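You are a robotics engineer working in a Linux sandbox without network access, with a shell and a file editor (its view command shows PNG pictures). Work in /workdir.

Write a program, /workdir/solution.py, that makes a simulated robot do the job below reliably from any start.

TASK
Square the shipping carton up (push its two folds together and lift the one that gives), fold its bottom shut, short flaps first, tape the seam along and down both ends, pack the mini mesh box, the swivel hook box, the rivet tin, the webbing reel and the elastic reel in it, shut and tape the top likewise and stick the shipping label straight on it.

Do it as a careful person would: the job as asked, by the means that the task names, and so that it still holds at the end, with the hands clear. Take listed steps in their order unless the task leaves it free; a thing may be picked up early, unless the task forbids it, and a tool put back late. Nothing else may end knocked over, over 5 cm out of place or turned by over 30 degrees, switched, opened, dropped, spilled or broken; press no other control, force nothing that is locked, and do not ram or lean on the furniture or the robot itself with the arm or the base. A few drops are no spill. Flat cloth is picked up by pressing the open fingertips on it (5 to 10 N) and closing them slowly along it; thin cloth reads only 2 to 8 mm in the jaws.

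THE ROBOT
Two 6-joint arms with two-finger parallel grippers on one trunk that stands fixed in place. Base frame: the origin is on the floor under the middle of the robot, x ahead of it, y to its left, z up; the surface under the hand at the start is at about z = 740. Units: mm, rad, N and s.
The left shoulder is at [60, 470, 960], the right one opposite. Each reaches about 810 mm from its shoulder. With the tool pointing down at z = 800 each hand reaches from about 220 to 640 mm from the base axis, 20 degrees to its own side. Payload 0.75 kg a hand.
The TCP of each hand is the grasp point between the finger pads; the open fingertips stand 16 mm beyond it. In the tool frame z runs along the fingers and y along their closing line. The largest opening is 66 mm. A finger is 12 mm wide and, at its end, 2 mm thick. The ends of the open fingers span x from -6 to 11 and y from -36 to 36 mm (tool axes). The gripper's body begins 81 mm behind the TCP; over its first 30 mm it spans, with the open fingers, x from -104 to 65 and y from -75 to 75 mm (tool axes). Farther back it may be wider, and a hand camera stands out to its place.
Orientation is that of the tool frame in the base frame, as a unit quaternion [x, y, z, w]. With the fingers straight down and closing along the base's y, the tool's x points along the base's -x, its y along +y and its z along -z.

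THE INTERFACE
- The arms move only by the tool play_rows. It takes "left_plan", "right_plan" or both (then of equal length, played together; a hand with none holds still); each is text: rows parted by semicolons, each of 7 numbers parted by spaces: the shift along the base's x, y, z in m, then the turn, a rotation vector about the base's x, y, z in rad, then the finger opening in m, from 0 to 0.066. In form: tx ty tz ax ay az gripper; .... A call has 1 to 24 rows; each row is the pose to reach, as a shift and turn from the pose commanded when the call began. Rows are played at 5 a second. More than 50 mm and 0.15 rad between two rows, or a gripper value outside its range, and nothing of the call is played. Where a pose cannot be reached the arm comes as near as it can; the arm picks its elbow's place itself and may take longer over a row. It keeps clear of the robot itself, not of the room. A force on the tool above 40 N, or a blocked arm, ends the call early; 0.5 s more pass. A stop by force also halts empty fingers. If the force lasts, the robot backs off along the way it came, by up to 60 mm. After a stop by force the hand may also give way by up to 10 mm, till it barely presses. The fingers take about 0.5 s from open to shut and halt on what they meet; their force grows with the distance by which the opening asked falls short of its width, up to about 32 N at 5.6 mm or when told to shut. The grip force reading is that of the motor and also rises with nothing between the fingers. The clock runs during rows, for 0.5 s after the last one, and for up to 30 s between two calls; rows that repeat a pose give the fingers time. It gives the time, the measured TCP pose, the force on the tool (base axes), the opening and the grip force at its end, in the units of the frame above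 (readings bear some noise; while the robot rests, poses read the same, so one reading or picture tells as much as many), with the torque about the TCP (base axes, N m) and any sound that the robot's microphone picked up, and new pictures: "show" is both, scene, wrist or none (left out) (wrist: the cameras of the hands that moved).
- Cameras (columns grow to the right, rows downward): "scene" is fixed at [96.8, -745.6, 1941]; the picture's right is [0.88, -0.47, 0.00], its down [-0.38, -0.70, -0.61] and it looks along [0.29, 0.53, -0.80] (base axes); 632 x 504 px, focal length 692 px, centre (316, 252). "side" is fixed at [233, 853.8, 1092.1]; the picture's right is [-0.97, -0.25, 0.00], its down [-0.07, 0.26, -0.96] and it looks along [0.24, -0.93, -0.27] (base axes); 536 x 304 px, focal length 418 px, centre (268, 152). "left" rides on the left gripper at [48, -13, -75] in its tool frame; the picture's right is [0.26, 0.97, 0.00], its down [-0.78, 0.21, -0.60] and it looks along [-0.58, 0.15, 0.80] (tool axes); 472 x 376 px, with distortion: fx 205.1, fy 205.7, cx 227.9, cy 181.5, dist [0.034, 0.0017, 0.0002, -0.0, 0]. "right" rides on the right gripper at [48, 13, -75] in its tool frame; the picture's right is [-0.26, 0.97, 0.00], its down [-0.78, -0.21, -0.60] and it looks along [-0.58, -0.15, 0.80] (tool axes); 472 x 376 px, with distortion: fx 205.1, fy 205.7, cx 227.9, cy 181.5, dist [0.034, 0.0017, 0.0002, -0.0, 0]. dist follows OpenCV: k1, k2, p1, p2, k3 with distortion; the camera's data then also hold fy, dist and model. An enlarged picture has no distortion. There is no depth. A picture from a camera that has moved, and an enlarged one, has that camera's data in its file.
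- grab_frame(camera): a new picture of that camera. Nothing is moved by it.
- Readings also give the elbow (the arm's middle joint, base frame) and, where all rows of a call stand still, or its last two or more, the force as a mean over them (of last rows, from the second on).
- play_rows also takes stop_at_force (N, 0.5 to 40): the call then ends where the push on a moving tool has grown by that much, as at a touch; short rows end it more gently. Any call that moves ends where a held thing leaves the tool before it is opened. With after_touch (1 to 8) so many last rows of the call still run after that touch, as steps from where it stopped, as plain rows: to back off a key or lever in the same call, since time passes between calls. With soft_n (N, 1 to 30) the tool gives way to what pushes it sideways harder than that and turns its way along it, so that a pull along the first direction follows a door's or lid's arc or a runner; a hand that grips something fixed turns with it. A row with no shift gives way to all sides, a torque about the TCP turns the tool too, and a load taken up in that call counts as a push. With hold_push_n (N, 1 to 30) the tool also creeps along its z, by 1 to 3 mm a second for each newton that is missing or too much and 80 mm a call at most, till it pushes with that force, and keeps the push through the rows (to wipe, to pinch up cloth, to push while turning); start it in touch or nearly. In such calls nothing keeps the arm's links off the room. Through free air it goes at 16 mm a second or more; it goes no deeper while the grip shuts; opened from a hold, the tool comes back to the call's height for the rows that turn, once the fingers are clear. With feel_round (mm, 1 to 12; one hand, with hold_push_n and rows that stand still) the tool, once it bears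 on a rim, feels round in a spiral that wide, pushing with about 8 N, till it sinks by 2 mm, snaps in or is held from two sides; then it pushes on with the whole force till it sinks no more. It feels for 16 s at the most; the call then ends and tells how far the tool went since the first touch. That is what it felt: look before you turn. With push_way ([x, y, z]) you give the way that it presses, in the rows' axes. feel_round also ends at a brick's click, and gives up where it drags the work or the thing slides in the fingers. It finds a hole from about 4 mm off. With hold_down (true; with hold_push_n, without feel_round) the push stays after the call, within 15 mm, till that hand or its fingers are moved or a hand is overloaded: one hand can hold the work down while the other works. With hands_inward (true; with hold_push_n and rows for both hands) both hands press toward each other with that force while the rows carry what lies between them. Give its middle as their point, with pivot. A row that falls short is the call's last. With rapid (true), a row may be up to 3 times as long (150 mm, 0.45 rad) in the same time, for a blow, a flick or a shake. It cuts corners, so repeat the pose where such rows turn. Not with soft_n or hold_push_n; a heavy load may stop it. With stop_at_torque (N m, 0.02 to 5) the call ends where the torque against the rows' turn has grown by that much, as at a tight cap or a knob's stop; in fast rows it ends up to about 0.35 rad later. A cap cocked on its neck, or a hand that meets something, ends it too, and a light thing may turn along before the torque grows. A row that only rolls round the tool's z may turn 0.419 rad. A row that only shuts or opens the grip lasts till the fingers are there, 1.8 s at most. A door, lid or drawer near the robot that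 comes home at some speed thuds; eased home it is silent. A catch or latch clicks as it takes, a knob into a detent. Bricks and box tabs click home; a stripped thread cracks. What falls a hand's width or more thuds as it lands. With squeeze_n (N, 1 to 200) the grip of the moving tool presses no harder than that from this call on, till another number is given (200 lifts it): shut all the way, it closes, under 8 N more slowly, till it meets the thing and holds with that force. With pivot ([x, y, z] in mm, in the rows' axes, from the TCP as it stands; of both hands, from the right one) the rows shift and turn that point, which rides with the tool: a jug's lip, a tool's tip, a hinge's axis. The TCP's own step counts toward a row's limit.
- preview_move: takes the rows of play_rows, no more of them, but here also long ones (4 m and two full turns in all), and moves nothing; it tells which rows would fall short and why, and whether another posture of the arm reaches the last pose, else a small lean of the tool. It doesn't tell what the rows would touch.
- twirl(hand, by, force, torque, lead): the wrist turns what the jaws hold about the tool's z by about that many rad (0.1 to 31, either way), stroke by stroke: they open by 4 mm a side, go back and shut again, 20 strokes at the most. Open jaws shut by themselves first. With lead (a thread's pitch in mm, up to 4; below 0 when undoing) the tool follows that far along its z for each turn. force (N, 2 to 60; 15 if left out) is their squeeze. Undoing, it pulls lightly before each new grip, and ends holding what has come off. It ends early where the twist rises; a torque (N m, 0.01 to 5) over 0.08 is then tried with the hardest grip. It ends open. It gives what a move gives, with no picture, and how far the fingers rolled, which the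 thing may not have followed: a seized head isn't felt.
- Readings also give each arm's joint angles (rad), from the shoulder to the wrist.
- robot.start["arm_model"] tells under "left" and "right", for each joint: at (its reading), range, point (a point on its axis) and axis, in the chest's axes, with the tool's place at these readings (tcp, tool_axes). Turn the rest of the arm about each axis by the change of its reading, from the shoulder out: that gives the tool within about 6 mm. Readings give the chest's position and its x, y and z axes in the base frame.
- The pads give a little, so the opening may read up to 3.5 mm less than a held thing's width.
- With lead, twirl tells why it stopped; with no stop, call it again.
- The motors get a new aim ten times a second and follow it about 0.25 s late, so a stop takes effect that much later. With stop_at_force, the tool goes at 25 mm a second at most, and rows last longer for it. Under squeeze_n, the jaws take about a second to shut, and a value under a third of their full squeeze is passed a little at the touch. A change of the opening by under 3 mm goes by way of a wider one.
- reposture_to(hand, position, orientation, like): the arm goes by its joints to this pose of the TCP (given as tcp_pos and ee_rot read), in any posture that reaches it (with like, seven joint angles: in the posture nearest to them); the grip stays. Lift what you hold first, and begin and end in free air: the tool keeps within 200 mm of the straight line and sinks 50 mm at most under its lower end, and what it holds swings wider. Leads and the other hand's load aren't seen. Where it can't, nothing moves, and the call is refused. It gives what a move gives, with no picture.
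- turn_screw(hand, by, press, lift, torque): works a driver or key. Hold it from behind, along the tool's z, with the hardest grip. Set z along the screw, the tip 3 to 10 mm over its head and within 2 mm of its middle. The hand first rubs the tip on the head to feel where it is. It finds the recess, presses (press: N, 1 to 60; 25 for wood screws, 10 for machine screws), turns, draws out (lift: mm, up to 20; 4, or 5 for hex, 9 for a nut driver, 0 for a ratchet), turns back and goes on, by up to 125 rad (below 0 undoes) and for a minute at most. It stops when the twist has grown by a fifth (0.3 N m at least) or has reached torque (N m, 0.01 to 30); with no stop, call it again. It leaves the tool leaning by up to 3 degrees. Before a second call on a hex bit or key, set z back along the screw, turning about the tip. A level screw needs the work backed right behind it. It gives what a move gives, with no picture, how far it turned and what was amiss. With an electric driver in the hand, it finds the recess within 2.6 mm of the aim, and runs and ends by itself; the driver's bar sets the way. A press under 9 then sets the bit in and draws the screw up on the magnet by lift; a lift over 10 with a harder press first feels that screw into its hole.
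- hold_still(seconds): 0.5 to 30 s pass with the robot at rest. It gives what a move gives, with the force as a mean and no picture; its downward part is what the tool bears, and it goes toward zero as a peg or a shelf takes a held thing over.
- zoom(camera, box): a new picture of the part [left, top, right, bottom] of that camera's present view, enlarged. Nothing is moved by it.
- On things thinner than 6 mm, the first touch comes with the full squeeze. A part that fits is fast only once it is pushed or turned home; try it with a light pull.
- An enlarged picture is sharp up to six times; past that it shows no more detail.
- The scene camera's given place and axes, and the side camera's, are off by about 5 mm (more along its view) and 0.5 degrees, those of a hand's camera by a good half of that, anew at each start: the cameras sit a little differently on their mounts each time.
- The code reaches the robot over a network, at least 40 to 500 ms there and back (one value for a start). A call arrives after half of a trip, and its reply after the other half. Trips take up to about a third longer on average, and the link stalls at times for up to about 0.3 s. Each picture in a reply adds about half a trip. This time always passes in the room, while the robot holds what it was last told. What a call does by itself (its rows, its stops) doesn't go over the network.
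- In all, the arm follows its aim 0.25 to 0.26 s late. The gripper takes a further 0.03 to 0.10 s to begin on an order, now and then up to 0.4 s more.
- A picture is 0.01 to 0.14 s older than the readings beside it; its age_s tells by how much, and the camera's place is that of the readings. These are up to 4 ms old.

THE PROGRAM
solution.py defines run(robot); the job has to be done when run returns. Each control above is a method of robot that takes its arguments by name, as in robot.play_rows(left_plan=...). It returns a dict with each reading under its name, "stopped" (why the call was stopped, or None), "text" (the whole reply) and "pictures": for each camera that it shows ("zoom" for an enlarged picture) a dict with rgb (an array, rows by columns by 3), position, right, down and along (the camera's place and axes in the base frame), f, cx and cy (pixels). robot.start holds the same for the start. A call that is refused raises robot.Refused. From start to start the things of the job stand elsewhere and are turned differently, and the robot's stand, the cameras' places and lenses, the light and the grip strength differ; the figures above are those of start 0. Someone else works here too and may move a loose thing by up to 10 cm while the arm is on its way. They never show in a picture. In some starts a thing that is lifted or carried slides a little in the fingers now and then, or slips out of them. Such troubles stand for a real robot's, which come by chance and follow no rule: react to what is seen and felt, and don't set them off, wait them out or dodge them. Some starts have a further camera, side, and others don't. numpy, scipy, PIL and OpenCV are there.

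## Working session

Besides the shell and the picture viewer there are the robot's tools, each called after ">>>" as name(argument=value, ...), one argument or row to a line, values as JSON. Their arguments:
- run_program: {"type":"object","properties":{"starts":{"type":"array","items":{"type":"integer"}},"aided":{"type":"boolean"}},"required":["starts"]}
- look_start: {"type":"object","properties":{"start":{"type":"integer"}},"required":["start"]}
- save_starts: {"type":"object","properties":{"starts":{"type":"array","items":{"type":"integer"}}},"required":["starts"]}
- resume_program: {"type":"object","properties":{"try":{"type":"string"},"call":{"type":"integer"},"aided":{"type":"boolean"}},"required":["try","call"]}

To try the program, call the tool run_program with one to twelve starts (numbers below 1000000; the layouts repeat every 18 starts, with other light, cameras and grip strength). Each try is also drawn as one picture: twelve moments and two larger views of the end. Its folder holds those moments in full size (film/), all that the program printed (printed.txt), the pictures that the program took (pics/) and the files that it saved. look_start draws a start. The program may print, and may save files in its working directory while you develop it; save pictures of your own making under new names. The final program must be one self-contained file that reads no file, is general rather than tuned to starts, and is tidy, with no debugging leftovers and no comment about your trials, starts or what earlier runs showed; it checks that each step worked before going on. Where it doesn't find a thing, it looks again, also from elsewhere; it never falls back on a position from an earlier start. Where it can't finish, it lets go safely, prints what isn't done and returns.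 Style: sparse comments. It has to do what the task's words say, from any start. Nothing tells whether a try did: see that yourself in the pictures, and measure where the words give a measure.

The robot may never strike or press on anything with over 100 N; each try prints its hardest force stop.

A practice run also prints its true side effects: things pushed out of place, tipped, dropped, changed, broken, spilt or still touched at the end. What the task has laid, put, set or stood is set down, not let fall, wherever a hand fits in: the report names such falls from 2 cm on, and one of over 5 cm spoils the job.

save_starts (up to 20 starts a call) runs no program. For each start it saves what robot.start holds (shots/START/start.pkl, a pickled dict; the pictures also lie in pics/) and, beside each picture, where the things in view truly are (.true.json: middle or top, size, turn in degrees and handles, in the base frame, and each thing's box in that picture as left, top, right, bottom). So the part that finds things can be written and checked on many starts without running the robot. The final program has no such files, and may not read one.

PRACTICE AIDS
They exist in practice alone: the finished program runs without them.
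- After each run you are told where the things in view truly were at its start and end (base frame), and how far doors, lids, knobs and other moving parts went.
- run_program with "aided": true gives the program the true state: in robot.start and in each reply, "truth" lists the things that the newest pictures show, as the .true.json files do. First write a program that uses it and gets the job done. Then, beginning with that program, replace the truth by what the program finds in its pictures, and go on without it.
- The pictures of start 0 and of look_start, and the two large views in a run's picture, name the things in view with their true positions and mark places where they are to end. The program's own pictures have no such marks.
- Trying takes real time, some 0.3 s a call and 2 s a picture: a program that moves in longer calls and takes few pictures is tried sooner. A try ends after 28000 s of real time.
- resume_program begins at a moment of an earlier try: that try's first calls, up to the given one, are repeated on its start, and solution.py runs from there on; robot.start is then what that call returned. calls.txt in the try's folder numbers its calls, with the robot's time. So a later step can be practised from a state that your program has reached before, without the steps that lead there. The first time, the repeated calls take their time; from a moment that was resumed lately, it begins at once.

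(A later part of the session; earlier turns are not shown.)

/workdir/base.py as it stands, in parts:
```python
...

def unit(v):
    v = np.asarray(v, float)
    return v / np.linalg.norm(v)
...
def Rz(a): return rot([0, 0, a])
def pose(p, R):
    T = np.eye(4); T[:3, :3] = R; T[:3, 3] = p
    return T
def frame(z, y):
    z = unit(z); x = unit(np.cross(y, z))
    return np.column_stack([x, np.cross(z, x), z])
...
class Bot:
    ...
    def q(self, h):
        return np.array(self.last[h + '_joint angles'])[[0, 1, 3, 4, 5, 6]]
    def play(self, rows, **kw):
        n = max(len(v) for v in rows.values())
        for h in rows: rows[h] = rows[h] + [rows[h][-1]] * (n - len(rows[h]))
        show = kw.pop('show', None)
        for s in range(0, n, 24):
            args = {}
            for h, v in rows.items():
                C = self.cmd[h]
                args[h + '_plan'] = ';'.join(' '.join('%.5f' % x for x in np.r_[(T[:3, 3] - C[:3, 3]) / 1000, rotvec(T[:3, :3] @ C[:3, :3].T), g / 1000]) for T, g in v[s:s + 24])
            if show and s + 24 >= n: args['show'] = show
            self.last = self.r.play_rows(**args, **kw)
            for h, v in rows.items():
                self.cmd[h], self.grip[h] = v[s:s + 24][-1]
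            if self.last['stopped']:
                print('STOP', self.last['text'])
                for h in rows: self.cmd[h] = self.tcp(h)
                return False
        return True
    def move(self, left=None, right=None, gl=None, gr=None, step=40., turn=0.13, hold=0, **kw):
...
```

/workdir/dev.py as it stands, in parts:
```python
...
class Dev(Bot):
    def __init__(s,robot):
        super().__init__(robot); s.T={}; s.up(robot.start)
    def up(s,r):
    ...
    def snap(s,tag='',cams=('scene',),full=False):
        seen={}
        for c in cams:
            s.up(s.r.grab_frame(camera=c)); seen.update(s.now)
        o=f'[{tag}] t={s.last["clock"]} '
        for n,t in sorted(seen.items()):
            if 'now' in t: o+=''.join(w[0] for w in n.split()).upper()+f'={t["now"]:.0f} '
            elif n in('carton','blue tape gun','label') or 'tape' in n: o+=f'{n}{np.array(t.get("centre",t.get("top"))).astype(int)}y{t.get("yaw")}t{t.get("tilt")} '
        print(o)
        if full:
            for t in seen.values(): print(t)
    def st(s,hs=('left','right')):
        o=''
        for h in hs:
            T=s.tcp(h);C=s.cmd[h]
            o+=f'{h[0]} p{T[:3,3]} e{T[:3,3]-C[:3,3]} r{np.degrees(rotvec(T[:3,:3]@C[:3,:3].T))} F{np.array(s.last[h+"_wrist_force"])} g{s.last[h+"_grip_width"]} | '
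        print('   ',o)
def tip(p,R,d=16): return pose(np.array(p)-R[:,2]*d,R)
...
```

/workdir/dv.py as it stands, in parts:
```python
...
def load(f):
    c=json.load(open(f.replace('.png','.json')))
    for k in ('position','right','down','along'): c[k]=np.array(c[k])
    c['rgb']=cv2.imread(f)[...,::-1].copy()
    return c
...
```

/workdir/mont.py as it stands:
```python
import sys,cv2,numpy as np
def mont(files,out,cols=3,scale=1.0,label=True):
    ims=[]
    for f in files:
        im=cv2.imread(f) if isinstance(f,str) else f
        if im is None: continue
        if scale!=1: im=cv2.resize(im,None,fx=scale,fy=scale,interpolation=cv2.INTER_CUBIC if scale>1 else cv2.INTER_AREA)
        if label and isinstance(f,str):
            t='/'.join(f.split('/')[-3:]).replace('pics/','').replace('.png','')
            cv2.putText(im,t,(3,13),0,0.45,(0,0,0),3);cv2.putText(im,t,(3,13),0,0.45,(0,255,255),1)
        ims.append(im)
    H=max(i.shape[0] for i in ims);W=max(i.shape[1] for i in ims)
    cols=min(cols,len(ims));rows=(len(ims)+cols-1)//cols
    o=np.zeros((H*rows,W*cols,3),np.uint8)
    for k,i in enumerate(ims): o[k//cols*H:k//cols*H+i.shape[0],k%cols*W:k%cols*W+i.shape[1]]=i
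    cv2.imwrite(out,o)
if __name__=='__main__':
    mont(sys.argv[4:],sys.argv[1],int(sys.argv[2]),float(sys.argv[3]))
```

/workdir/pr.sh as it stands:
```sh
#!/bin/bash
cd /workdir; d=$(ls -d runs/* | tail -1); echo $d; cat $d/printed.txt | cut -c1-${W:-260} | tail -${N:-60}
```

View /workdir/v/a.png

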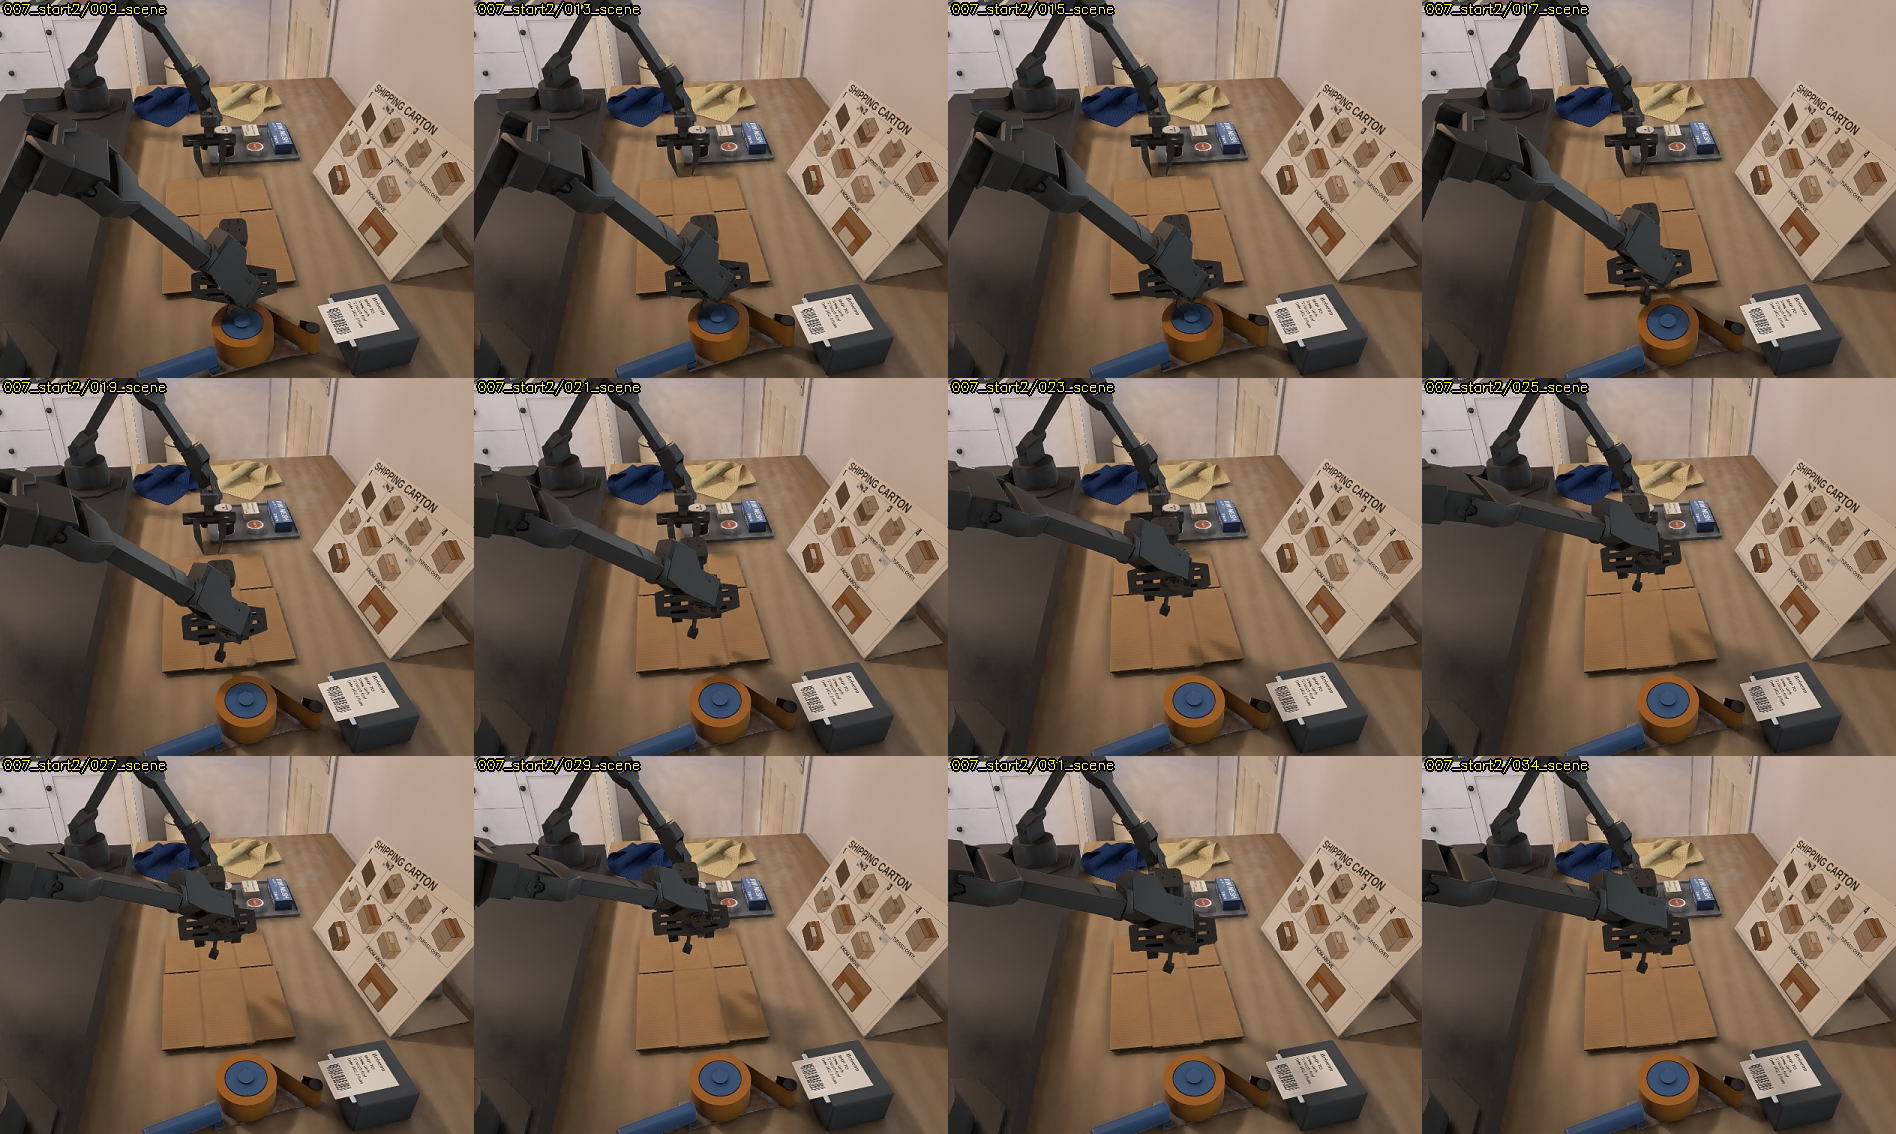

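```bash
cd /workdir; sed -i "s/print('STOP', self.last\['text'\])/log('STOP', self.last['text'].split('\\\\n')[-1][:150])/" base.py
sed -i "s/^def unit(v):/def log(*a):\n    print(*a,file=open('log.txt','a'))\ndef unit(v):/" base.py; sed -i 's/print(/log(/g' dev.py; sed -i 's/printed.txt/log.txt/' pr.sh
cat > solution.py <<'E'
import sys
sys.path.insert(0,'/workdir')
from dev import *
def run(robot):
    b=Dev(robot)
    c=b.T['carton'];a=np.radians(c['yaw']);u=np.array([np.cos(a),np.sin(a),0]);v=np.cross(Z,u);o=np.array(c['centre']);o[2]=740
    L=lambda s,z,t=20:tip(o+u*s+Z*z,frame(u*np.sin(np.radians(t))-Z*np.cos(np.radians(t)),v))
    R=lambda s,z,t=20:tip(o+u*s+Z*z,frame(-u*np.sin(np.radians(t))-Z*np.cos(np.radians(t)),-v))
    b.move(left=L(-140,120),right=R(308,120),gl=40,gr=40)
    b.move(left=L(-140,15),right=R(308,15),step=25);b.st()
    b.move(left=L(-140,-5),right=R(308,-5),step=8);b.st()
    b.snap('down',('left','right'))
    b.move(left=L(-120,-3),right=R(280,-3),step=5);b.st()
    b.snap('push',('scene','left','right'))
    for ph in (6,12,20,35,50,65,80,90,97):
        p=np.radians(ph)
        b.move(left=L(-120,-3,20+min(ph,70)*0.45),right=R(112+170*np.cos(p),166*np.sin(p),20+ph*.4),step=10);b.st()
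        b.snap(ph)
    b.move(right=R(200,200,60),step=20);b.snap('rel')
    robot.hold_still(seconds=5);b.snap('5s')
E
```

```text
(no output)
```

>>> run_program(
  starts=[2],
  aided=true,
)

```text
start 2: the program ran to its end; ended at 30 s after 31 calls; force stops 1, the hardest at 40 N; side effects: order carton left is still touched; picture: runs/008_start2/film.png
truly, at the start (base frame, mm): shipping carton middle [436.0, 31.0, 742.0], turned -89.0 degrees; mini mesh box middle [652.0, 328.0, 762.0], turned -90.0 degrees; shipping carton inside top [392.0, 30.0, 828.0], turned -89.0 degrees; swivel hook box middle [567.0, 372.0, 757.0], turned -90.0 degrees; rivet tin middle [567.0, 270.0, 756.0], turned -90.0 degrees; webbing reel middle [480.0, 377.0, 759.0], turned -90.0 degrees; elastic reel middle [480.0, 277.0, 765.0], turned -90.0 degrees; shipping label middle [646.0, -401.0, 815.0], turned -83.0 degrees; shipping carton back bottom flap middle [345.0, -141.0, 752.0], turned to 0.0 degrees (shut 90.0, open 0.0); shipping carton right bottom flap middle [350.0, -176.0, 745.0], turned to -0.0 degrees (shut 90.0, open 0.0); shipping carton back wall middle [439.0, -139.0, 752.0], turned to 178.0 degrees (shut 90.0, open 0.0); shipping carton front bottom flap middle [342.0, 29.0, 742.0], turned to 0.0 degrees (shut 90.0, open 0.0); shipping carton right wall middle [440.0, -174.0, 745.0], turned to 2.0 degrees (shut 90.0, open 0.0); shipping carton left bottom flap middle [346.0, 65.0, 749.0], turned to 0.0 degrees (shut 90.0, open 0.0); shipping carton left wall middle [436.0, 66.0, 749.0], turned to 2.0 degrees (shut 90.0, open 0.0); shipping carton back top flap middle [533.0, -137.0, 752.0], turned to 0.0 degrees (shut 90.0, open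 0.0)
truly, at the end (base frame, mm): shipping carton middle [438.0, 31.0, 744.0], turned -88.0 degrees; mini mesh box middle [652.0, 328.0, 762.0], turned -90.0 degrees; shipping carton inside top [393.0, 28.0, 831.0], turned -88.0 degrees; swivel hook box middle [567.0, 372.0, 757.0], turned -90.0 degrees; rivet tin middle [567.0, 270.0, 756.0], turned -90.0 degrees; webbing reel middle [480.0, 377.0, 759.0], turned -90.0 degrees; elastic reel middle [480.0, 277.0, 765.0], turned -90.0 degrees; shipping label middle [646.0, -401.0, 815.0], turned -83.0 degrees; shipping carton left wall middle [437.0, 80.0, 795.0], turned to 33.0 degrees (shut 90.0, open 0.0); shipping carton back wall middle [442.0, -113.0, 838.0], turned to 147.0 degrees (shut 90.0, open 0.0); shipping carton left top flap middle [527.0, 82.0, 795.0], turned to 0.0 degrees (shut 90.0, open 0.0); shipping carton back bottom flap middle [348.0, -116.0, 838.0], turned to 0.0 degrees (shut 90.0, open 0.0); shipping carton left bottom flap middle [347.0, 78.0, 795.0], turned to -0.0 degrees (shut 90.0, open 0.0); shipping carton right wall middle [443.0, -162.0, 787.0], turned to 33.0 degrees (shut 90.0, open 0.0); shipping carton back top flap middle [536.0, -111.0, 838.0], turned to 0.0 degrees (shut 90.0, open 0.0); shipping carton right bottom flap middle [353.0, -164.0, 787.0], turned to 0.0 degrees (shut 90.0, open 0.0)
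truly, parts that move: shipping carton back bottom flap turns from 90 (shut) to 0 (open) degrees: 0 at the start, 0 to 0 on the way, 0 at the end; shipping carton right bottom flap turns from 90 (shut) to 0 (open) degrees: -0 at the start, -0 to -0 on the way, 0 at the end; shipping carton back wall turns from 90 (shut) to 0 (open) degrees: 178 at the start, 79.4 to 178 on the way, 147 at the end; shipping carton front bottom flap turns from 90 (shut) to 0 (open) degrees: 0 at the start, 0 to 0 on the way, 0 at the end; shipping carton right wall turns from 90 (shut) to 0 (open) degrees: 2 at the start, 2 to 100.6 on the way, 33 at the end; shipping carton left bottom flap turns from 90 (shut) to 0 (open) degrees: 0 at the start, 0 to 0 on the way, -0 at the end; shipping carton left wall turns from 90 (shut) to 0 (open) degrees: 2 at the start, 2 to 100.6 on the way, 33 at the end; shipping carton back top flap turns from 90 (shut) to 0 (open) degrees: 0 at the start, 0 to 0 on the way, 0 at the end
```

```bash
cd /workdir; sed -i "s/elif n in('carton','blue tape gun','label') or 'tape' in n/elif n in s.watch/; s/super().__init__(robot); s.T={}/super().__init__(robot); s.watch=['carton']; s.T={}/" dev.py; ./pr.sh | sed 's/blue tape gun[^t]*t[0-9]*//; s/label[^t]*t0//'; d=$(ls -d runs/* | tail -1); python3 mont.py v/a.png 4 0.6 $(ls $d/pics/*scene.png | tail -12)
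```

```text
runs/008_start2
    l p[431.6 178.1 773.9] e[-1.9  1.6  3.9] r[-0.4  0.9 -0.4] F[ 0.4 -0.5  2.4] g39.8 | r p[ 440.  -282.1  777.1] e[-1.5  0.3  7.1] r[0.5 1.2 0.5] F[1.3 0.  2. ] g40.1 | 
    l p[432.5 178.1 761.9] e[-1.   1.6 11.9] r[-0.8  0.9 -0.1] F[-8.3  6.9 19.6] g38.8 | r p[ 440.9 -282.4  762.7] e[-0.6  0.  12.7] r[0.8 1.  0.4] F[-4.3 -3.6 15.6] g38.5 | 
[down] t=6.0 BW=178  carton[436  31 742]y-89.0t0  LBF=0 LTF=0 LW=2 RBF=-0 RTF=-0 RW=2 
STOP stopped in row 6 (left hand): the force on the tool passed its limit at 40 N (the readings are from after the stop); the commanded pose is now the mea
    l p[433.2 176.1 762.3] e[0. 0. 0.] r[0. 0. 0.] F[-0.5  1.7  6.4] g40.3 | r p[ 441.3 -280.7  763.2] e[0. 0. 0.] r[0. 0. 0.] F[-1.8 -1.1  7.4] g39.0 | 
[push] t=8.1 BW=178  carton[436  31 742]y-89.0t0  LBF=0 LTF=0 LW=2 RBF=-0 RTF=-0 RW=2 
    l p[446.  167.  762.8] e[12.2  9.8 11. ] r[-0.7 -1.2  1.6] F[-3.4  7.6 15.3] g40.3 | r p[ 441.9 -267.7  765. ] e[  0.9 -11.6  -7.1] r[-0.4  0.5 -1.2] F[ 0.2 -4.  -1.9] g40.1 | 
[6] t=9.8 BW=178  carton[437  34 743]y-88.0t0  LBF=0 LTF=0 LW=2 RBF=-0 RTF=-0 RW=2 
    l p[449.5 165.5 763.1] e[15.7  7.7 11.6] r[-0.8 -1.6  1.6] F[ 2.5  6.  13.7] g40.3 | r p[ 444.9 -269.4  778.1] e[  3.9 -15.4 -10.9] r[-1.2  0.5 -1.4] F[ 5.3 -4.9 -5.2] g40.1 | 
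[12] t=11.1 BW=178  carton[440  32 746]y-88.0t1  LBF=0 LTF=0 LW=2 RBF=-0 RTF=-0 RW=2 
    l p[451.3 168.8 763.4] e[17.5 10.1 12.4] r[-1.  -1.5  2.5] F[ 1.6  7.1 15.9] g40.3 | r p[ 447.1 -266.5  799.6] e[  6.2 -18.3 -11.3] r[-1.2  0.3 -1.5] F[ 3.9 -6.7 -3.7] g40.1 | 
[20] t=12.5 BW=177  carton[440  34 751]y-88.0t4  LBF=-0 LTF=0 LW=3 RBF=-0 RTF=-0 RW=3 
    l p[452.9 171.7 763.6] e[19.2 11.4 13.6] r[-1.  -1.3  3. ] F[-1.5  9.1 17.3] g40.9 | r p[ 448.7 -251.9  837. ] e[  8.2 -22.7 -11.5] r[-1.2 -0.1 -2.1] F[ 0.4 -8.2 -2.1] g40.1 | 
[35] t=14.3 BBF=0 BW=154 carton[439  35 743]y-89.0t1  LBF=-0 LTF=0 LW=26 RBF=0 RTF=-0 RW=26 
    l p[454.4 174.9 763.2] e[20.7 13.1 14.4] r[-0.9 -1.4  3.6] F[-0.8 10.4 17.7] g40.9 | r p[ 455.8 -230.9  871.6] e[ 15.8 -30.4  -7.8] r[-1.3 -0.6 -2.8] F[ -2.4 -12.5   4.4] g40.3 | 
[50] t=16.1 BTF=0 BW=140 carton[439  36 744]y-89.0t1  LBF=-0 LTF=0 LW=40 RBF=0 RTF=-0 RW=40 
    l p[455.9 177.5 762.6] e[22.2 14.4 15.2] r[-1.2 -0.8  3.8] F[-1.  11.8 18. ] g40.9 | r p[ 460.7 -189.7  911. ] e[ 21.3 -25.4   9.4] r[ 0.4 -1.9 -3.3] F[ -6.7 -15.   17.8] g40.6 | 
[65] t=17.9 BTF=0 BW=119 carton[441  36 745]y-88.0t1  LBF=-0 LTF=0 LW=61 RBF=0 RTF=-0 RW=61 
    l p[456.2 178.3 762.5] e[22.5 14.8 15.5] r[-1.3 -1.   4. ] F[-1.3 11.4 18.1] g40.9 | r p[ 459.7 -136.5  933.2] e[ 21.  -13.4  19.9] r[ 1.6 -1.6 -3.8] F[-2.  -7.1 17.2] g39.8 | 
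[80] t=19.7 BTF=0 BW=98 carton[441  36 745]y-88.0t2  LBF=-0 LTF=0 LW=82 RBF=0 RTF=-0 RW=82 
    l p[456.1 178.3 762.6] e[22.4 14.8 15.6] r[-1.4 -1.1  4. ] F[-1.7 10.8 18.5] g40.9 | r p[442.8 -98.6 914.9] e[ 4.6 -4.4 -0. ] r[-0.3 -0.7 -0.6] F[-2.3 -3.5  2.3] g40.1 | 
[90] t=21.1 BBF=0 BW=84 carton[436  35 746]y-90.0t2  LBF=-0 LTF=0 LW=96 RBF=0 RTF=-0 RW=96 
    l p[456.1 178.4 762.6] e[22.4 14.9 15.6] r[-1.4 -1.1  3.8] F[-2.1 12.  16.6] g40.9 | r p[449.5 -87.9 911.3] e[ 11.7 -13.9  -1.8] r[-0.5 -0.6 -2.2] F[-3.8 -9.7  3.8] g40.0 | 
[97] t=22.4 BBF=0 BW=79 carton[439  36 746]y-89.0t2  LBF=-0 LTF=0 LW=101 RBF=0 RTF=-0 RW=101 
[rel] t=24.4 BBF=0 BTF=0 BW=146 carton[438  32 744]y-88.0t1  LBF=-0 LTF=0 LW=34 RBF=0 RW=34 
[5s] t=24.4 BBF=0 BTF=0 BW=147 carton[438  31 744]y-88.0t1  LBF=-0 LTF=0 LW=33 RBF=0 RW=33 
```

View /workdir/v/a.png

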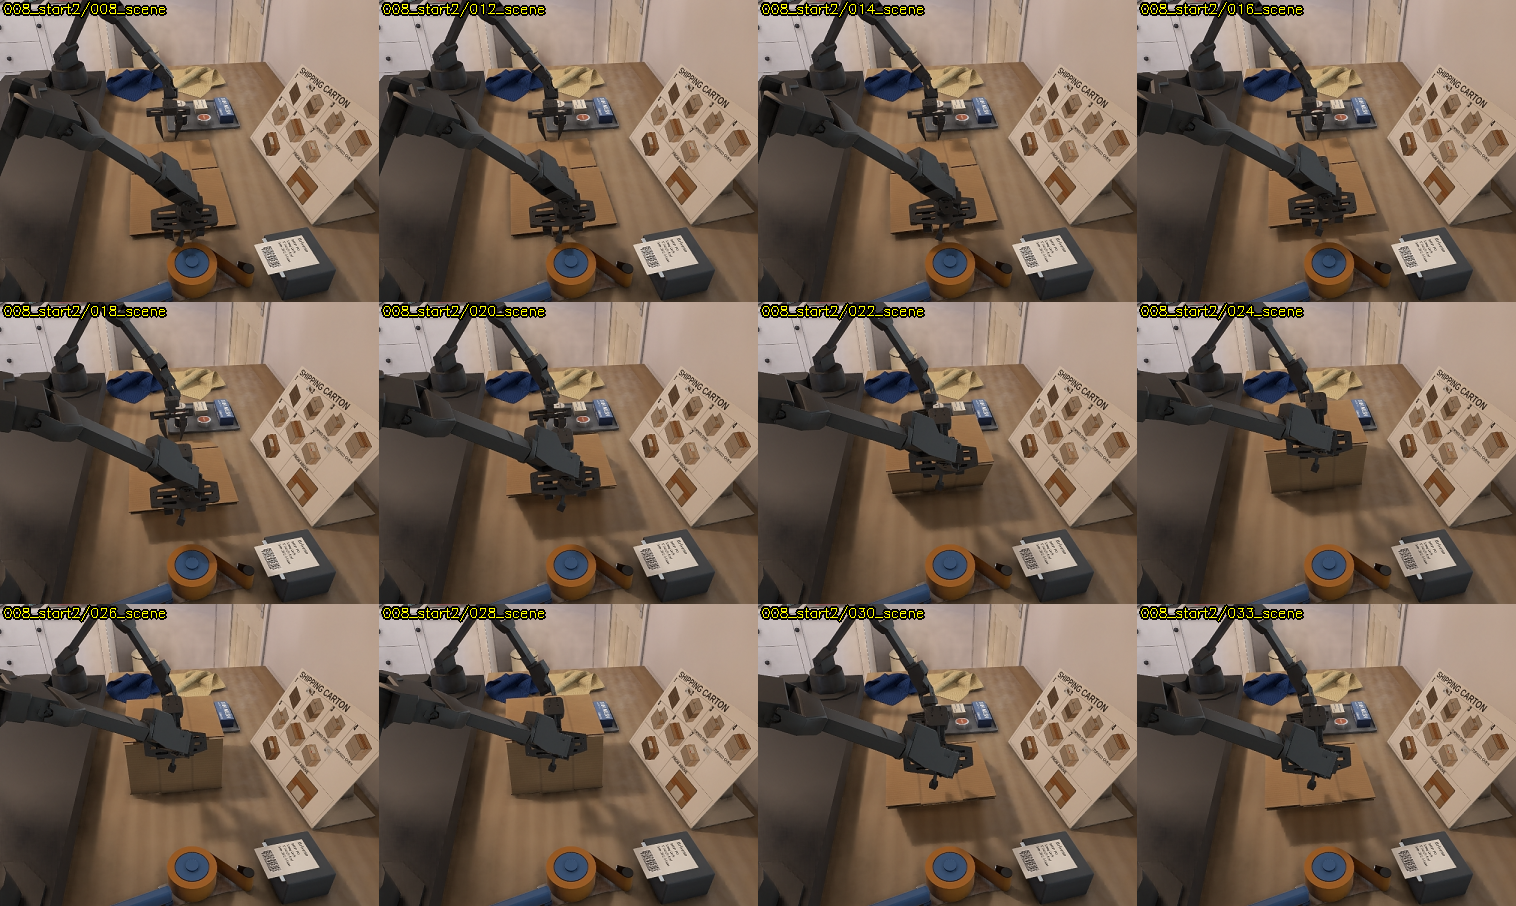

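```bash
cd /workdir; mkdir -p state
cat >> dev.py <<'E'
import pickle,os,hashlib
def key(r): return '/workdir/state/'+hashlib.md5(str((r['left_joint angles'],r['right_joint angles'],r['left_tcp_pos'],r['right_tcp_pos'],r['clock'])).encode()).hexdigest()
_i=Dev.__init__
def _init(s,robot):
    s.S={}
    _i(s,robot)
    s.model=robot.start.get('arm_model')
    if os.path.exists(key(robot.start)):
        s.cmd,s.grip,T,s.S,s.model=pickle.load(open(key(robot.start),'rb')); s.T={**T,**s.T}; log('resumed')
Dev.__init__=_init
def _mark(s,tag):
    s.last=s.r.hold_still(seconds=0.5)
    pickle.dump((s.cmd,s.grip,s.T,s.S,s.model),open(key(s.last),'wb')); log('MARK',tag,'t',s.last['clock'],'call',s.r._n)
Dev.mark=_mark
E
cat > solution.py <<'E'
import sys
sys.path.insert(0,'/workdir')
from dev import *
def run(robot):
    b=Dev(robot)
    c=b.T['carton'];a=np.radians(c['yaw']);u=np.array([np.cos(a),np.sin(a),0]);v=np.cross(Z,u);o=np.array(c['centre']);o[2]=740
    b.S['f']=o,u,v
    L=lambda s,z,t=20:tip(o+u*s+Z*z,frame(u*np.sin(np.radians(t))-Z*np.cos(np.radians(t)),v))
    R=lambda s,z,t=20:tip(o+u*s+Z*z,frame(-u*np.sin(np.radians(t))-Z*np.cos(np.radians(t)),-v))
    b.move(left=L(-140,120),right=R(308,120),gl=40,gr=40)
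    b.move(left=L(-140,15),right=R(308,15),step=25)
    b.move(left=L(-140,4),right=R(308,4),step=8);b.st()
    b.move(left=L(-115,4),right=R(275,6),step=5);b.st()
    def arc(phs):
        b.move(left=[L(-115,2,20+min(ph,70)*0.45) for ph in phs],right=[R(112+165*np.cos(np.radians(ph)),160*np.sin(np.radians(ph)),20+min(ph,100)*.4) for ph in phs],step=10);b.st()
        b.snap(phs[-1])
    arc([6,12,20,35,50,60]);arc([50,40,30,20,10]);arc([20,35,50,65,80,90]);b.mark('90')
    arc([80,65,50,35,20,10]);arc([20,35,50,65,80,90]);robot.hold_still(seconds=30);arc([80,65,50,35,20,10])
    arc([20,35,50,65,80,90,100,110]);arc([100,80,65,50,35,20])
    arc([35,50,65,80,90,100,110,120]);arc([100,80,65,50,35,20])
E
```

```text
(no output)
```

>>> run_program(
  starts=[2],
  aided=true,
)

```text
start 2: the program ran to its end; ended at 102 s after 33 calls; force stops 0; side effects: order carton left is still touched; order carton right is still touched; order carton does not stay where it was left; picture: runs/009_start2/film.png
truly, at the start (base frame, mm): shipping carton middle [436.0, 31.0, 742.0], turned -89.0 degrees; mini mesh box middle [652.0, 328.0, 762.0], turned -90.0 degrees; shipping carton inside top [392.0, 30.0, 828.0], turned -89.0 degrees; swivel hook box middle [567.0, 372.0, 757.0], turned -90.0 degrees; rivet tin middle [567.0, 270.0, 756.0], turned -90.0 degrees; webbing reel middle [480.0, 377.0, 759.0], turned -90.0 degrees; elastic reel middle [480.0, 277.0, 765.0], turned -90.0 degrees; shipping label middle [646.0, -401.0, 815.0], turned -83.0 degrees; shipping carton back bottom flap middle [345.0, -141.0, 752.0], turned to 0.0 degrees (shut 90.0, open 0.0); shipping carton right bottom flap middle [350.0, -176.0, 745.0], turned to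 -0.0 degrees (shut 90.0, open 0.0); shipping carton back wall middle [439.0, -139.0, 752.0], turned to 178.0 degrees (shut 90.0, open 0.0); shipping carton front bottom flap middle [342.0, 29.0, 742.0], turned to 0.0 degrees (shut 90.0, open 0.0); shipping carton right wall middle [440.0, -174.0, 745.0], turned to 2.0 degrees (shut 90.0, open 0.0); shipping carton left bottom flap middle [346.0, 65.0, 749.0], turned to 0.0 degrees (shut 90.0, open 0.0); shipping carton left wall middle [436.0, 66.0, 749.0], turned to 2.0 degrees (shut 90.0, open 0.0); shipping carton back top flap middle [533.0, -137.0, 752.0], turned to 0.0 degrees (shut 90.0, open 0.0)
truly, at the end (base frame, mm): shipping carton middle [444.0, 25.0, 757.0], turned -88.0 degrees; mini mesh box middle [652.0, 328.0, 762.0], turned -90.0 degrees; shipping carton inside top [399.0, 34.0, 843.0], turned -88.0 degrees; swivel hook box middle [567.0, 372.0, 757.0], turned -90.0 degrees; rivet tin middle [567.0, 270.0, 756.0], turned -90.0 degrees; webbing reel middle [480.0, 377.0, 759.0], turned -90.0 degrees; elastic reel middle [481.0, 278.0, 765.0], turned -90.0 degrees; shipping label middle [646.0, -401.0, 815.0], turned -83.0 degrees; shipping carton right wall middle [449.0, -164.0, 821.0], turned to 28.5 degrees (shut 90.0, open 0.0); shipping carton left wall middle [442.0, 76.0, 794.0], turned to 28.5 degrees (shut 90.0, open 0.0); shipping carton right bottom flap middle [360.0, -166.0, 822.0], turned to 0.9 degrees (shut 90.0, open 0.0); shipping carton left bottom flap middle [352.0, 73.0, 794.0], turned to 0.0 degrees (shut 90.0, open 0.0); shipping carton left top flap middle [532.0, 79.0, 794.0], turned to 0.0 degrees (shut 90.0, open 0.0); shipping carton right top flap middle [539.0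, -161.0, 821.0], turned to -0.2 degrees (shut 90.0, open 0.0); shipping carton back wall middle [448.0, -113.0, 859.0], turned to 151.6 degrees (shut 90.0, open 0.0); shipping carton back bottom flap middle [354.0, -116.0, 859.0], turned to 0.1 degrees (shut 90.0, open 0.0)
truly, parts that move: shipping carton back bottom flap turns from 90 (shut) to 0 (open) degrees: 0 at the start, 0 to 0.1 on the way, 0.1 at the end; shipping carton right bottom flap turns from 90 (shut) to 0 (open) degrees: -0 at the start, -0.1 to 1.1 on the way, 0.9 at the end; shipping carton back wall turns from 90 (shut) to 0 (open) degrees: 178 at the start, 126.6 to 178 on the way, 151.6 at the end; shipping carton front bottom flap turns from 90 (shut) to 0 (open) degrees: 0 at the start, 0 to 0.6 on the way, 0.6 at the end; shipping carton right wall turns from 90 (shut) to 0 (open) degrees: 2 at the start, 2 to 53.4 on the way, 28.5 at the end; shipping carton left bottom flap turns from 90 (shut) to 0 (open) degrees: 0 at the start, 0 to 0 on the way, 0 at the end; shipping carton left wall turns from 90 (shut) to 0 (open) degrees: 2 at the start, 2 to 53.5 on the way, 28.5 at the end; shipping carton back top flap turns from 90 (shut) to 0 (open) degrees: 0 at the start, 0 to 0.1 on the way, 0.1 at the end
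```

```bash
cd /workdir; ./pr.sh
```

```text
runs/009_start2
    l p[430.8 177.8 762.8] e[-2.7  1.3  3.8] r[-0.3  1.2 -0.2] F[-0.2  0.   2.7] g39.8 | r p[ 439.6 -282.2  765.7] e[-1.9  0.2  6.7] r[0.7 1.6 0.5] F[-0.2  0.6  2.2] g40.1 | 
    l p[439.7 170.5 762.1] e[ 5.8 19.   3.1] r[0.  1.4 1.6] F[-6.4 10.2  5.2] g39.6 | r p[ 437.3 -260.7  763.9] e[ -3.6 -11.3   2.9] r[ 0.3  2.2 -1.1] F[-4.6 -6.2  2.8] g40.1 | 
    l p[458.8 185.6 763.2] e[25.  27.9 10.3] r[-0.5 -0.7  3.4] F[ 1.8 13.5 14.5] g39.8 | r p[ 448.2 -195.2  887.2] e[  8.6 -20.6  -2.9] r[-0.5  2.  -2.2] F[-1.9 -8.3  3.2] g40.0 | 
[60] t=12.6 BBF=0 BW=127 carton[449  45 744]y-90.0t1 LBF=0 LTF=0 LW=54 RBF=-0 RTF=-0 RW=53 
    l p[452.5 175.9 762.9] e[18.6 23.3  6.3] r[-0.6 -0.3  2.7] F[ 0.9  7.9 10.2] g39.2 | r p[ 440.7 -256.5  788.3] e[-0.2 -6.5  5.9] r[ 0.8  1.6 -0.6] F[-1.7 -2.5  2. ] g40.1 | 
[10] t=16.5 BW=167 carton[447  42 742]y-90.0t0 LBF=0 LTF=0 LW=13 RBF=-0 RTF=-0 RW=13 
    l p[450.6 174.1 762.7] e[16.8 15.6 10.7] r[-1.1 -0.6  2.3] F[ 1.   6.5 10.8] g40.0 | r p[436.3 -99.6 909.4] e[-1.9 -5.4  0.5] r[-0.3  1.7  0.5] F[-5.5 -4.   1.2] g40.1 | 
[90] t=23.2 BBF=0 BW=151 carton[441  47 806]y-89.0t29 LBF=0 LTF=0 LW=29 RBF=-0 RTF=-0 RW=29 
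MARK 90 t 24.5 call 13
    l p[443.8 160.9 766.2] e[9.9 8.3 9.6] r[-1.4  0.2  1.8] F[-1.1  3.7 12.2] g40.1 | r p[ 440.9 -257.   788.2] e[-0.  -7.   5.8] r[ 0.7  1.9 -1. ] F[-1.3 -2.3  2.4] g40.1 | 
[10] t=31.0 BBF=0 BW=155 carton[441  30 742]y-89.0t0 LBF=0 LTF=0 LW=25 RBF=-0 RTF=-0 
    l p[447.8 169.6 762.5] e[14.  11.1 10.5] r[-0.9 -0.7  1.3] F[3.  4.4 9.2] g40.1 | r p[ 437.4 -101.5  908.9] e[-0.8 -7.3 -0. ] r[-0.5  1.7  0.6] F[-4.7 -3.5  0.7] g40.1 | 
[90] t=37.6 BBF=0 BW=152 carton[437  44 802]y-89.0t31 LBF=0 LTF=0 LW=28 RBF=-0 RTF=-0 RW=28 
    l p[440.8 158.9 765.5] e[6.9 6.3 8.9] r[-1.3  0.4  1.4] F[-3.7  3.9 11. ] g40.1 | r p[ 440.1 -254.8  787.5] e[-0.8 -4.8  5.1] r[ 0.8  1.7 -0.4] F[-1.9 -3.   2.2] g39.8 | 
[10] t=74.9 BW=150 carton[438  26 742]y-89.0t0 FTF=1 LBF=0 LTF=0 LW=30 RBF=-0 RTF=-0 
    l p[449.6 175.7 762.4] e[15.8 17.2 10.4] r[-1.  -0.2  2. ] F[-2.6 10.2 14.3] g39.5 | r p[486.7 -91.8 915.7] e[ 49.5 -53.4  17.3] r[ 0.6 -2.6 -4.8] F[ -6.8 -29.7  19.3] g40.2 | 
[110] t=82.8 BBF=0 BTF=0 BW=158 carton[449  52 807]y-84.0t33 LTF=0 LW=22 RBF=-0 RTF=-0 RW=22 
STOP stopped in row 1 (right hand): the arm was blocked (hand on something outside); the commanded pose is now the measured one
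    l p[449.8 176.  762.8] e[0. 0. 0.] r[0. 0. 0.] F[-2.3  0.5  1.5] g39.7 | r p[489.1 -92.7 915.9] e[0. 0. 0.] r[0. 0. 0.] F[2.6 0.7 0.6] g40.2 | 
[20] t=83.7 BBF=0 BTF=0 BW=158 carton[450  52 807]y-84.0t33 LTF=0 LW=22 RBF=-0 RTF=-0 RW=22 
STOP stopped in row 19 (right hand): the arm was blocked (hand on something outside); the commanded pose is now the measured one
    l p[468.8 193.1 762.9] e[0. 0. 0.] r[0. 0. 0.] F[-0.6  2.   2.6] g39.9 | r p[492.6 -83.5 903.8] e[0. 0. 0.] r[0. 0. 0.] F[ 5.5  2.5 -2.4] g40.2 | 
[120] t=93.7 BBF=0 BTF=0 BW=155 carton[469  67 801]y-84.0t30 LTF=0 LW=25 RBF=1 RTF=-0 RW=25 
    l p[444.  158.4 765.3] e[10.1  4.7  9.3] r[-1.  -0.5  1.5] F[-0.3  6.1 13. ] g40.3 | r p[ 440.4 -242.2  824.6] e[-0.4  1.3 15.7] r[ 1.3 -0.3  0.1] F[ 1.3 -0.3  2. ] g40.2 | 
[20] t=101.7 BBF=0 BW=152 carton[444  25 757]y-88.0t7 FBF=1 LBF=0 LTF=0 LW=28 RBF=1 RTF=-0 
```

```bash
cd /workdir
cat > solution.py <<'E'
import sys
sys.path.insert(0,'/workdir')
from dev import *
def run(robot):
    b=Dev(robot);b.watch=['blue tape gun']
    g=b.T['blue tape gun'];a=np.radians(g['yaw'])
    G=pose(g['centre'],Rz(a))@pose([141.5,-50.5,0],np.eye(3))
    al=np.radians(28)
    H=pose([-200,33.5,-2],frame([np.sin(al),0,-np.cos(al)],[0,1,0]))
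    b.S['G']=G;b.S['H']=H
    up=lambda T,z:pose(T[:3,3]+Z*z,T[:3,:3])
    b.move(left=pose([330,400,1000],b.cmd['left'][:3,:3]),right=up(G@H,120),gr=60)
    b.move(right=up(G@H,40),step=20,show='wrist');b.st(['right'])
    b.move(right=up(G@H,-3),step=10);b.st(['right'])
    b.move(gr=0,hold=3,show='wrist');b.st(['right']);log(b.last['right_grasp_force'])
    b.mark('gripped')
    b.move(right=up(G@H,120),step=10);b.st(['right']);log(b.last['right_moment'])
    b.snap('lift',('scene','right','side'));log(b.now.get('blue tape gun'))
    robot.hold_still(seconds=5);b.snap('5s',('right',))
    W=pose([440,-120,860],np.column_stack([[0,0,-1],[1,0,0],[0,-1,0]]))
    b.move(right=up(G@H,250),step=20)
    b.move(right=W@H,step=20,turn=.08);b.st(['right']);log(b.q('right').round(2),b.last['right_moment'])
    b.snap('vert',('scene','right','side'));log(b.T.get('blue tape gun'))
    b.mark('vert')
E
```

```text
(no output)
```

>>> run_program(
  starts=[12],
  aided=true,
)

```text
start 12: the program ran to its end; ended at 27 s after 18 calls; force stops 0; side effects: none; picture: runs/010_start12/film.png
truly, at the start (base frame, mm): shipping carton middle [395.0, 143.0, 742.0], turned -76.0 degrees; mini mesh box middle [673.0, 500.0, 762.0], turned 6.0 degrees; shipping carton inside top [352.0, 132.0, 828.0], turned -76.0 degrees; swivel hook box middle [637.0, 411.0, 757.0], turned 6.0 degrees; rivet tin middle [739.0, 421.0, 756.0], turned 6.0 degrees; webbing reel middle [641.0, 324.0, 759.0], turned 6.0 degrees; elastic reel middle [740.0, 334.0, 765.0], turned 6.0 degrees; shipping label middle [640.0, -303.0, 815.0], turned -93.0 degrees; shipping carton back bottom flap middle [346.0, -45.0, 752.0], turned to 0.0 degrees (shut 90.0, open 0.0); shipping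 carton back wall middle [437.0, -22.0, 752.0], turned to 178.0 degrees (shut 90.0, open 0.0); shipping carton front bottom flap middle [304.0, 120.0, 742.0], turned to 0.0 degrees (shut 90.0, open 0.0); shipping carton back top flap middle [528.0, 1.0, 752.0], turned to 0.0 degrees (shut 90.0, open 0.0); shipping carton left bottom flap middle [299.0, 155.0, 749.0], turned to 0.0 degrees (shut 90.0, open 0.0); shipping carton left wall middle [386.0, 177.0, 749.0], turned to 2.0 degrees (shut 90.0, open 0.0); shipping carton front top flap middle [486.0, 166.0, 742.0], turned to 0.0 degrees (shut 90.0, open 0.0); blue tape gun middle [410.0, -294.0, 769.0], turned 0.0 degrees
truly, at the end (base frame, mm): shipping carton middle [395.0, 143.0, 742.0], turned -76.0 degrees; mini mesh box middle [673.0, 500.0, 762.0], turned 6.0 degrees; shipping carton inside top [352.0, 132.0, 828.0], turned -76.0 degrees; swivel hook box middle [637.0, 411.0, 757.0], turned 6.0 degrees; rivet tin middle [739.0, 421.0, 756.0], turned 6.0 degrees; webbing reel middle [641.0, 324.0, 759.0], turned 6.0 degrees; elastic reel middle [740.0, 334.0, 765.0], turned 6.0 degrees; shipping label middle [640.0, -303.0, 815.0], turned -93.0 degrees; shipping carton back wall middle [437.0, -22.0, 752.0], turned to 178.0 degrees (shut 90.0, open 0.0); shipping carton back top flap middle [528.0, 1.0, 752.0], turned to 0.0 degrees (shut 90.0, open 0.0); shipping carton back bottom flap middle [346.0, -45.0, 752.0], turned to 0.0 degrees (shut 90.0, open 0.0); blue tape gun middle [403.0, -300.0, 769.0], turned 1.0 degrees; shipping carton left wall middle [386.0, 177.0, 749.0], turned to 2.0 degrees (shut 90.0, open 0.0); shipping carton left bottom flap middle [299.0, 155.0, 749.0], turned to 0.0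 degrees (shut 90.0, open 0.0); shipping carton left top flap middle [474.0, 199.0, 749.0], turned to 0.0 degrees (shut 90.0, open 0.0); shipping carton front bottom flap middle [304.0, 120.0, 742.0], turned to 0.0 degrees (shut 90.0, open 0.0)
truly, parts that move: shipping carton back bottom flap turns from 90 (shut) to 0 (open) degrees: 0 at the start, 0 to 0 on the way, 0 at the end; shipping carton back wall turns from 90 (shut) to 0 (open) degrees: 178 at the start, 178 to 178 on the way, 178 at the end; shipping carton front bottom flap turns from 90 (shut) to 0 (open) degrees: 0 at the start, 0 to 0 on the way, 0 at the end; shipping carton back top flap turns from 90 (shut) to 0 (open) degrees: 0 at the start, 0 to 0 on the way, 0 at the end; shipping carton left bottom flap turns from 90 (shut) to 0 (open) degrees: 0 at the start, 0 to 0 on the way, 0 at the end; shipping carton left wall turns from 90 (shut) to 0 (open) degrees: 2 at the start, 2 to 2 on the way, 2 at the end; shipping carton front top flap turns from 90 (shut) to 0 (open) degrees: 0 at the start, 0 to 0 on the way, 0 at the end; shipping carton left top flap turns from 90 (shut) to 0 (open) degrees: 0 at the start, 0 to 0 on the way, 0 at the end
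```

```bash
cd /workdir; ./pr.sh; cat > last.sh <<'E'
#!/bin/bash
# usage: last.sh glob n cols scale
cd /workdir; d=${D:-$(ls -d runs/* | tail -1)}; python3 mont.py v/a.png ${3:-3} ${4:-1} $(ls $d/pics/*.png | grep -v 000_ | grep -E "${1:-.}" | tail -${2:-9})
E
chmod +x last.sh; ./last.sh . 9 3 0.9
```

```text
runs/010_start12
    r p[ 352.  -311.4  816.9] e[ 0.5 -0.4  9.9] r[ 1.2 -0.6 -0.1] F[0.6 0.6 2.2] g59.9 | 
    r p[ 351.3 -311.1  774.3] e[-0.2 -0.1 10.3] r[ 1.1 -0.6  0.4] F[0.8 0.2 1.5] g59.9 | 
    r p[ 351.  -311.1  774. ] e[-0.5 -0.1 10. ] r[ 0.9 -0.4  0.6] F[-0.1 -1.   2.7] g21.4 | 
33.1
MARK gripped t 7.8 call 6
STOP stopped in row 11 (right hand): the held thing left the tool; the commanded pose is now the measured one
    r p[ 348.5 -313.6  848.4] e[0. 0. 0.] r[0. 0. 0.] F[0.4 0.6 2.2] g0.0 | 
[-0.1, 0.06, -0.1]
[lift] t=10.4 BBF=0 BW=178 blue tape gun[ 403 -300  769]y1.0t0 LBF=0 LW=2 RBF=-0 RTF=-0 RW=2 
{'name': 'blue tape gun', 'centre': [403.0, -300.0, 769.0], 'size': [307.0, 125.0, 58.0], 'yaw': 1.0, 'tilt': 0, 'foot_top_z': [740.0, 798.0], 'handles': [[309.0, -319.0, 769.0]]}
[5s] t=10.4 BBF=0 BW=178 blue tape gun[ 403 -300  769]y1.0t0 LBF=0 LW=2 RBF=-0 RW=2 
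    r p[ 474.6 -120.2 1054.1] e[ 1.1 -2.2 -5.9] r[-1.2  0.1  0.2] F[-2.5 -0.6  1.2] g0.0 | 
[0.4 0.3 1.4 1.1 1.1 1.6] [-0.1, 0.04, 0.16]
[vert] t=25.4 BBF=0 BTF=0 BW=178 blue tape gun[ 403 -300  769]y1.0t0 FBF=0 LBF=0 LTF=0 LW=2 RBF=-0 RTF=-0 RW=2 
{'name': 'blue tape gun', 'centre': [403.0, -300.0, 769.0], 'size': [307.0, 125.0, 58.0], 'yaw': 1.0, 'tilt': 0, 'foot_top_z': [740.0, 798.0], 'handles': [[309.0, -319.0, 769.0]]}
MARK vert t 26.7 call 19
```

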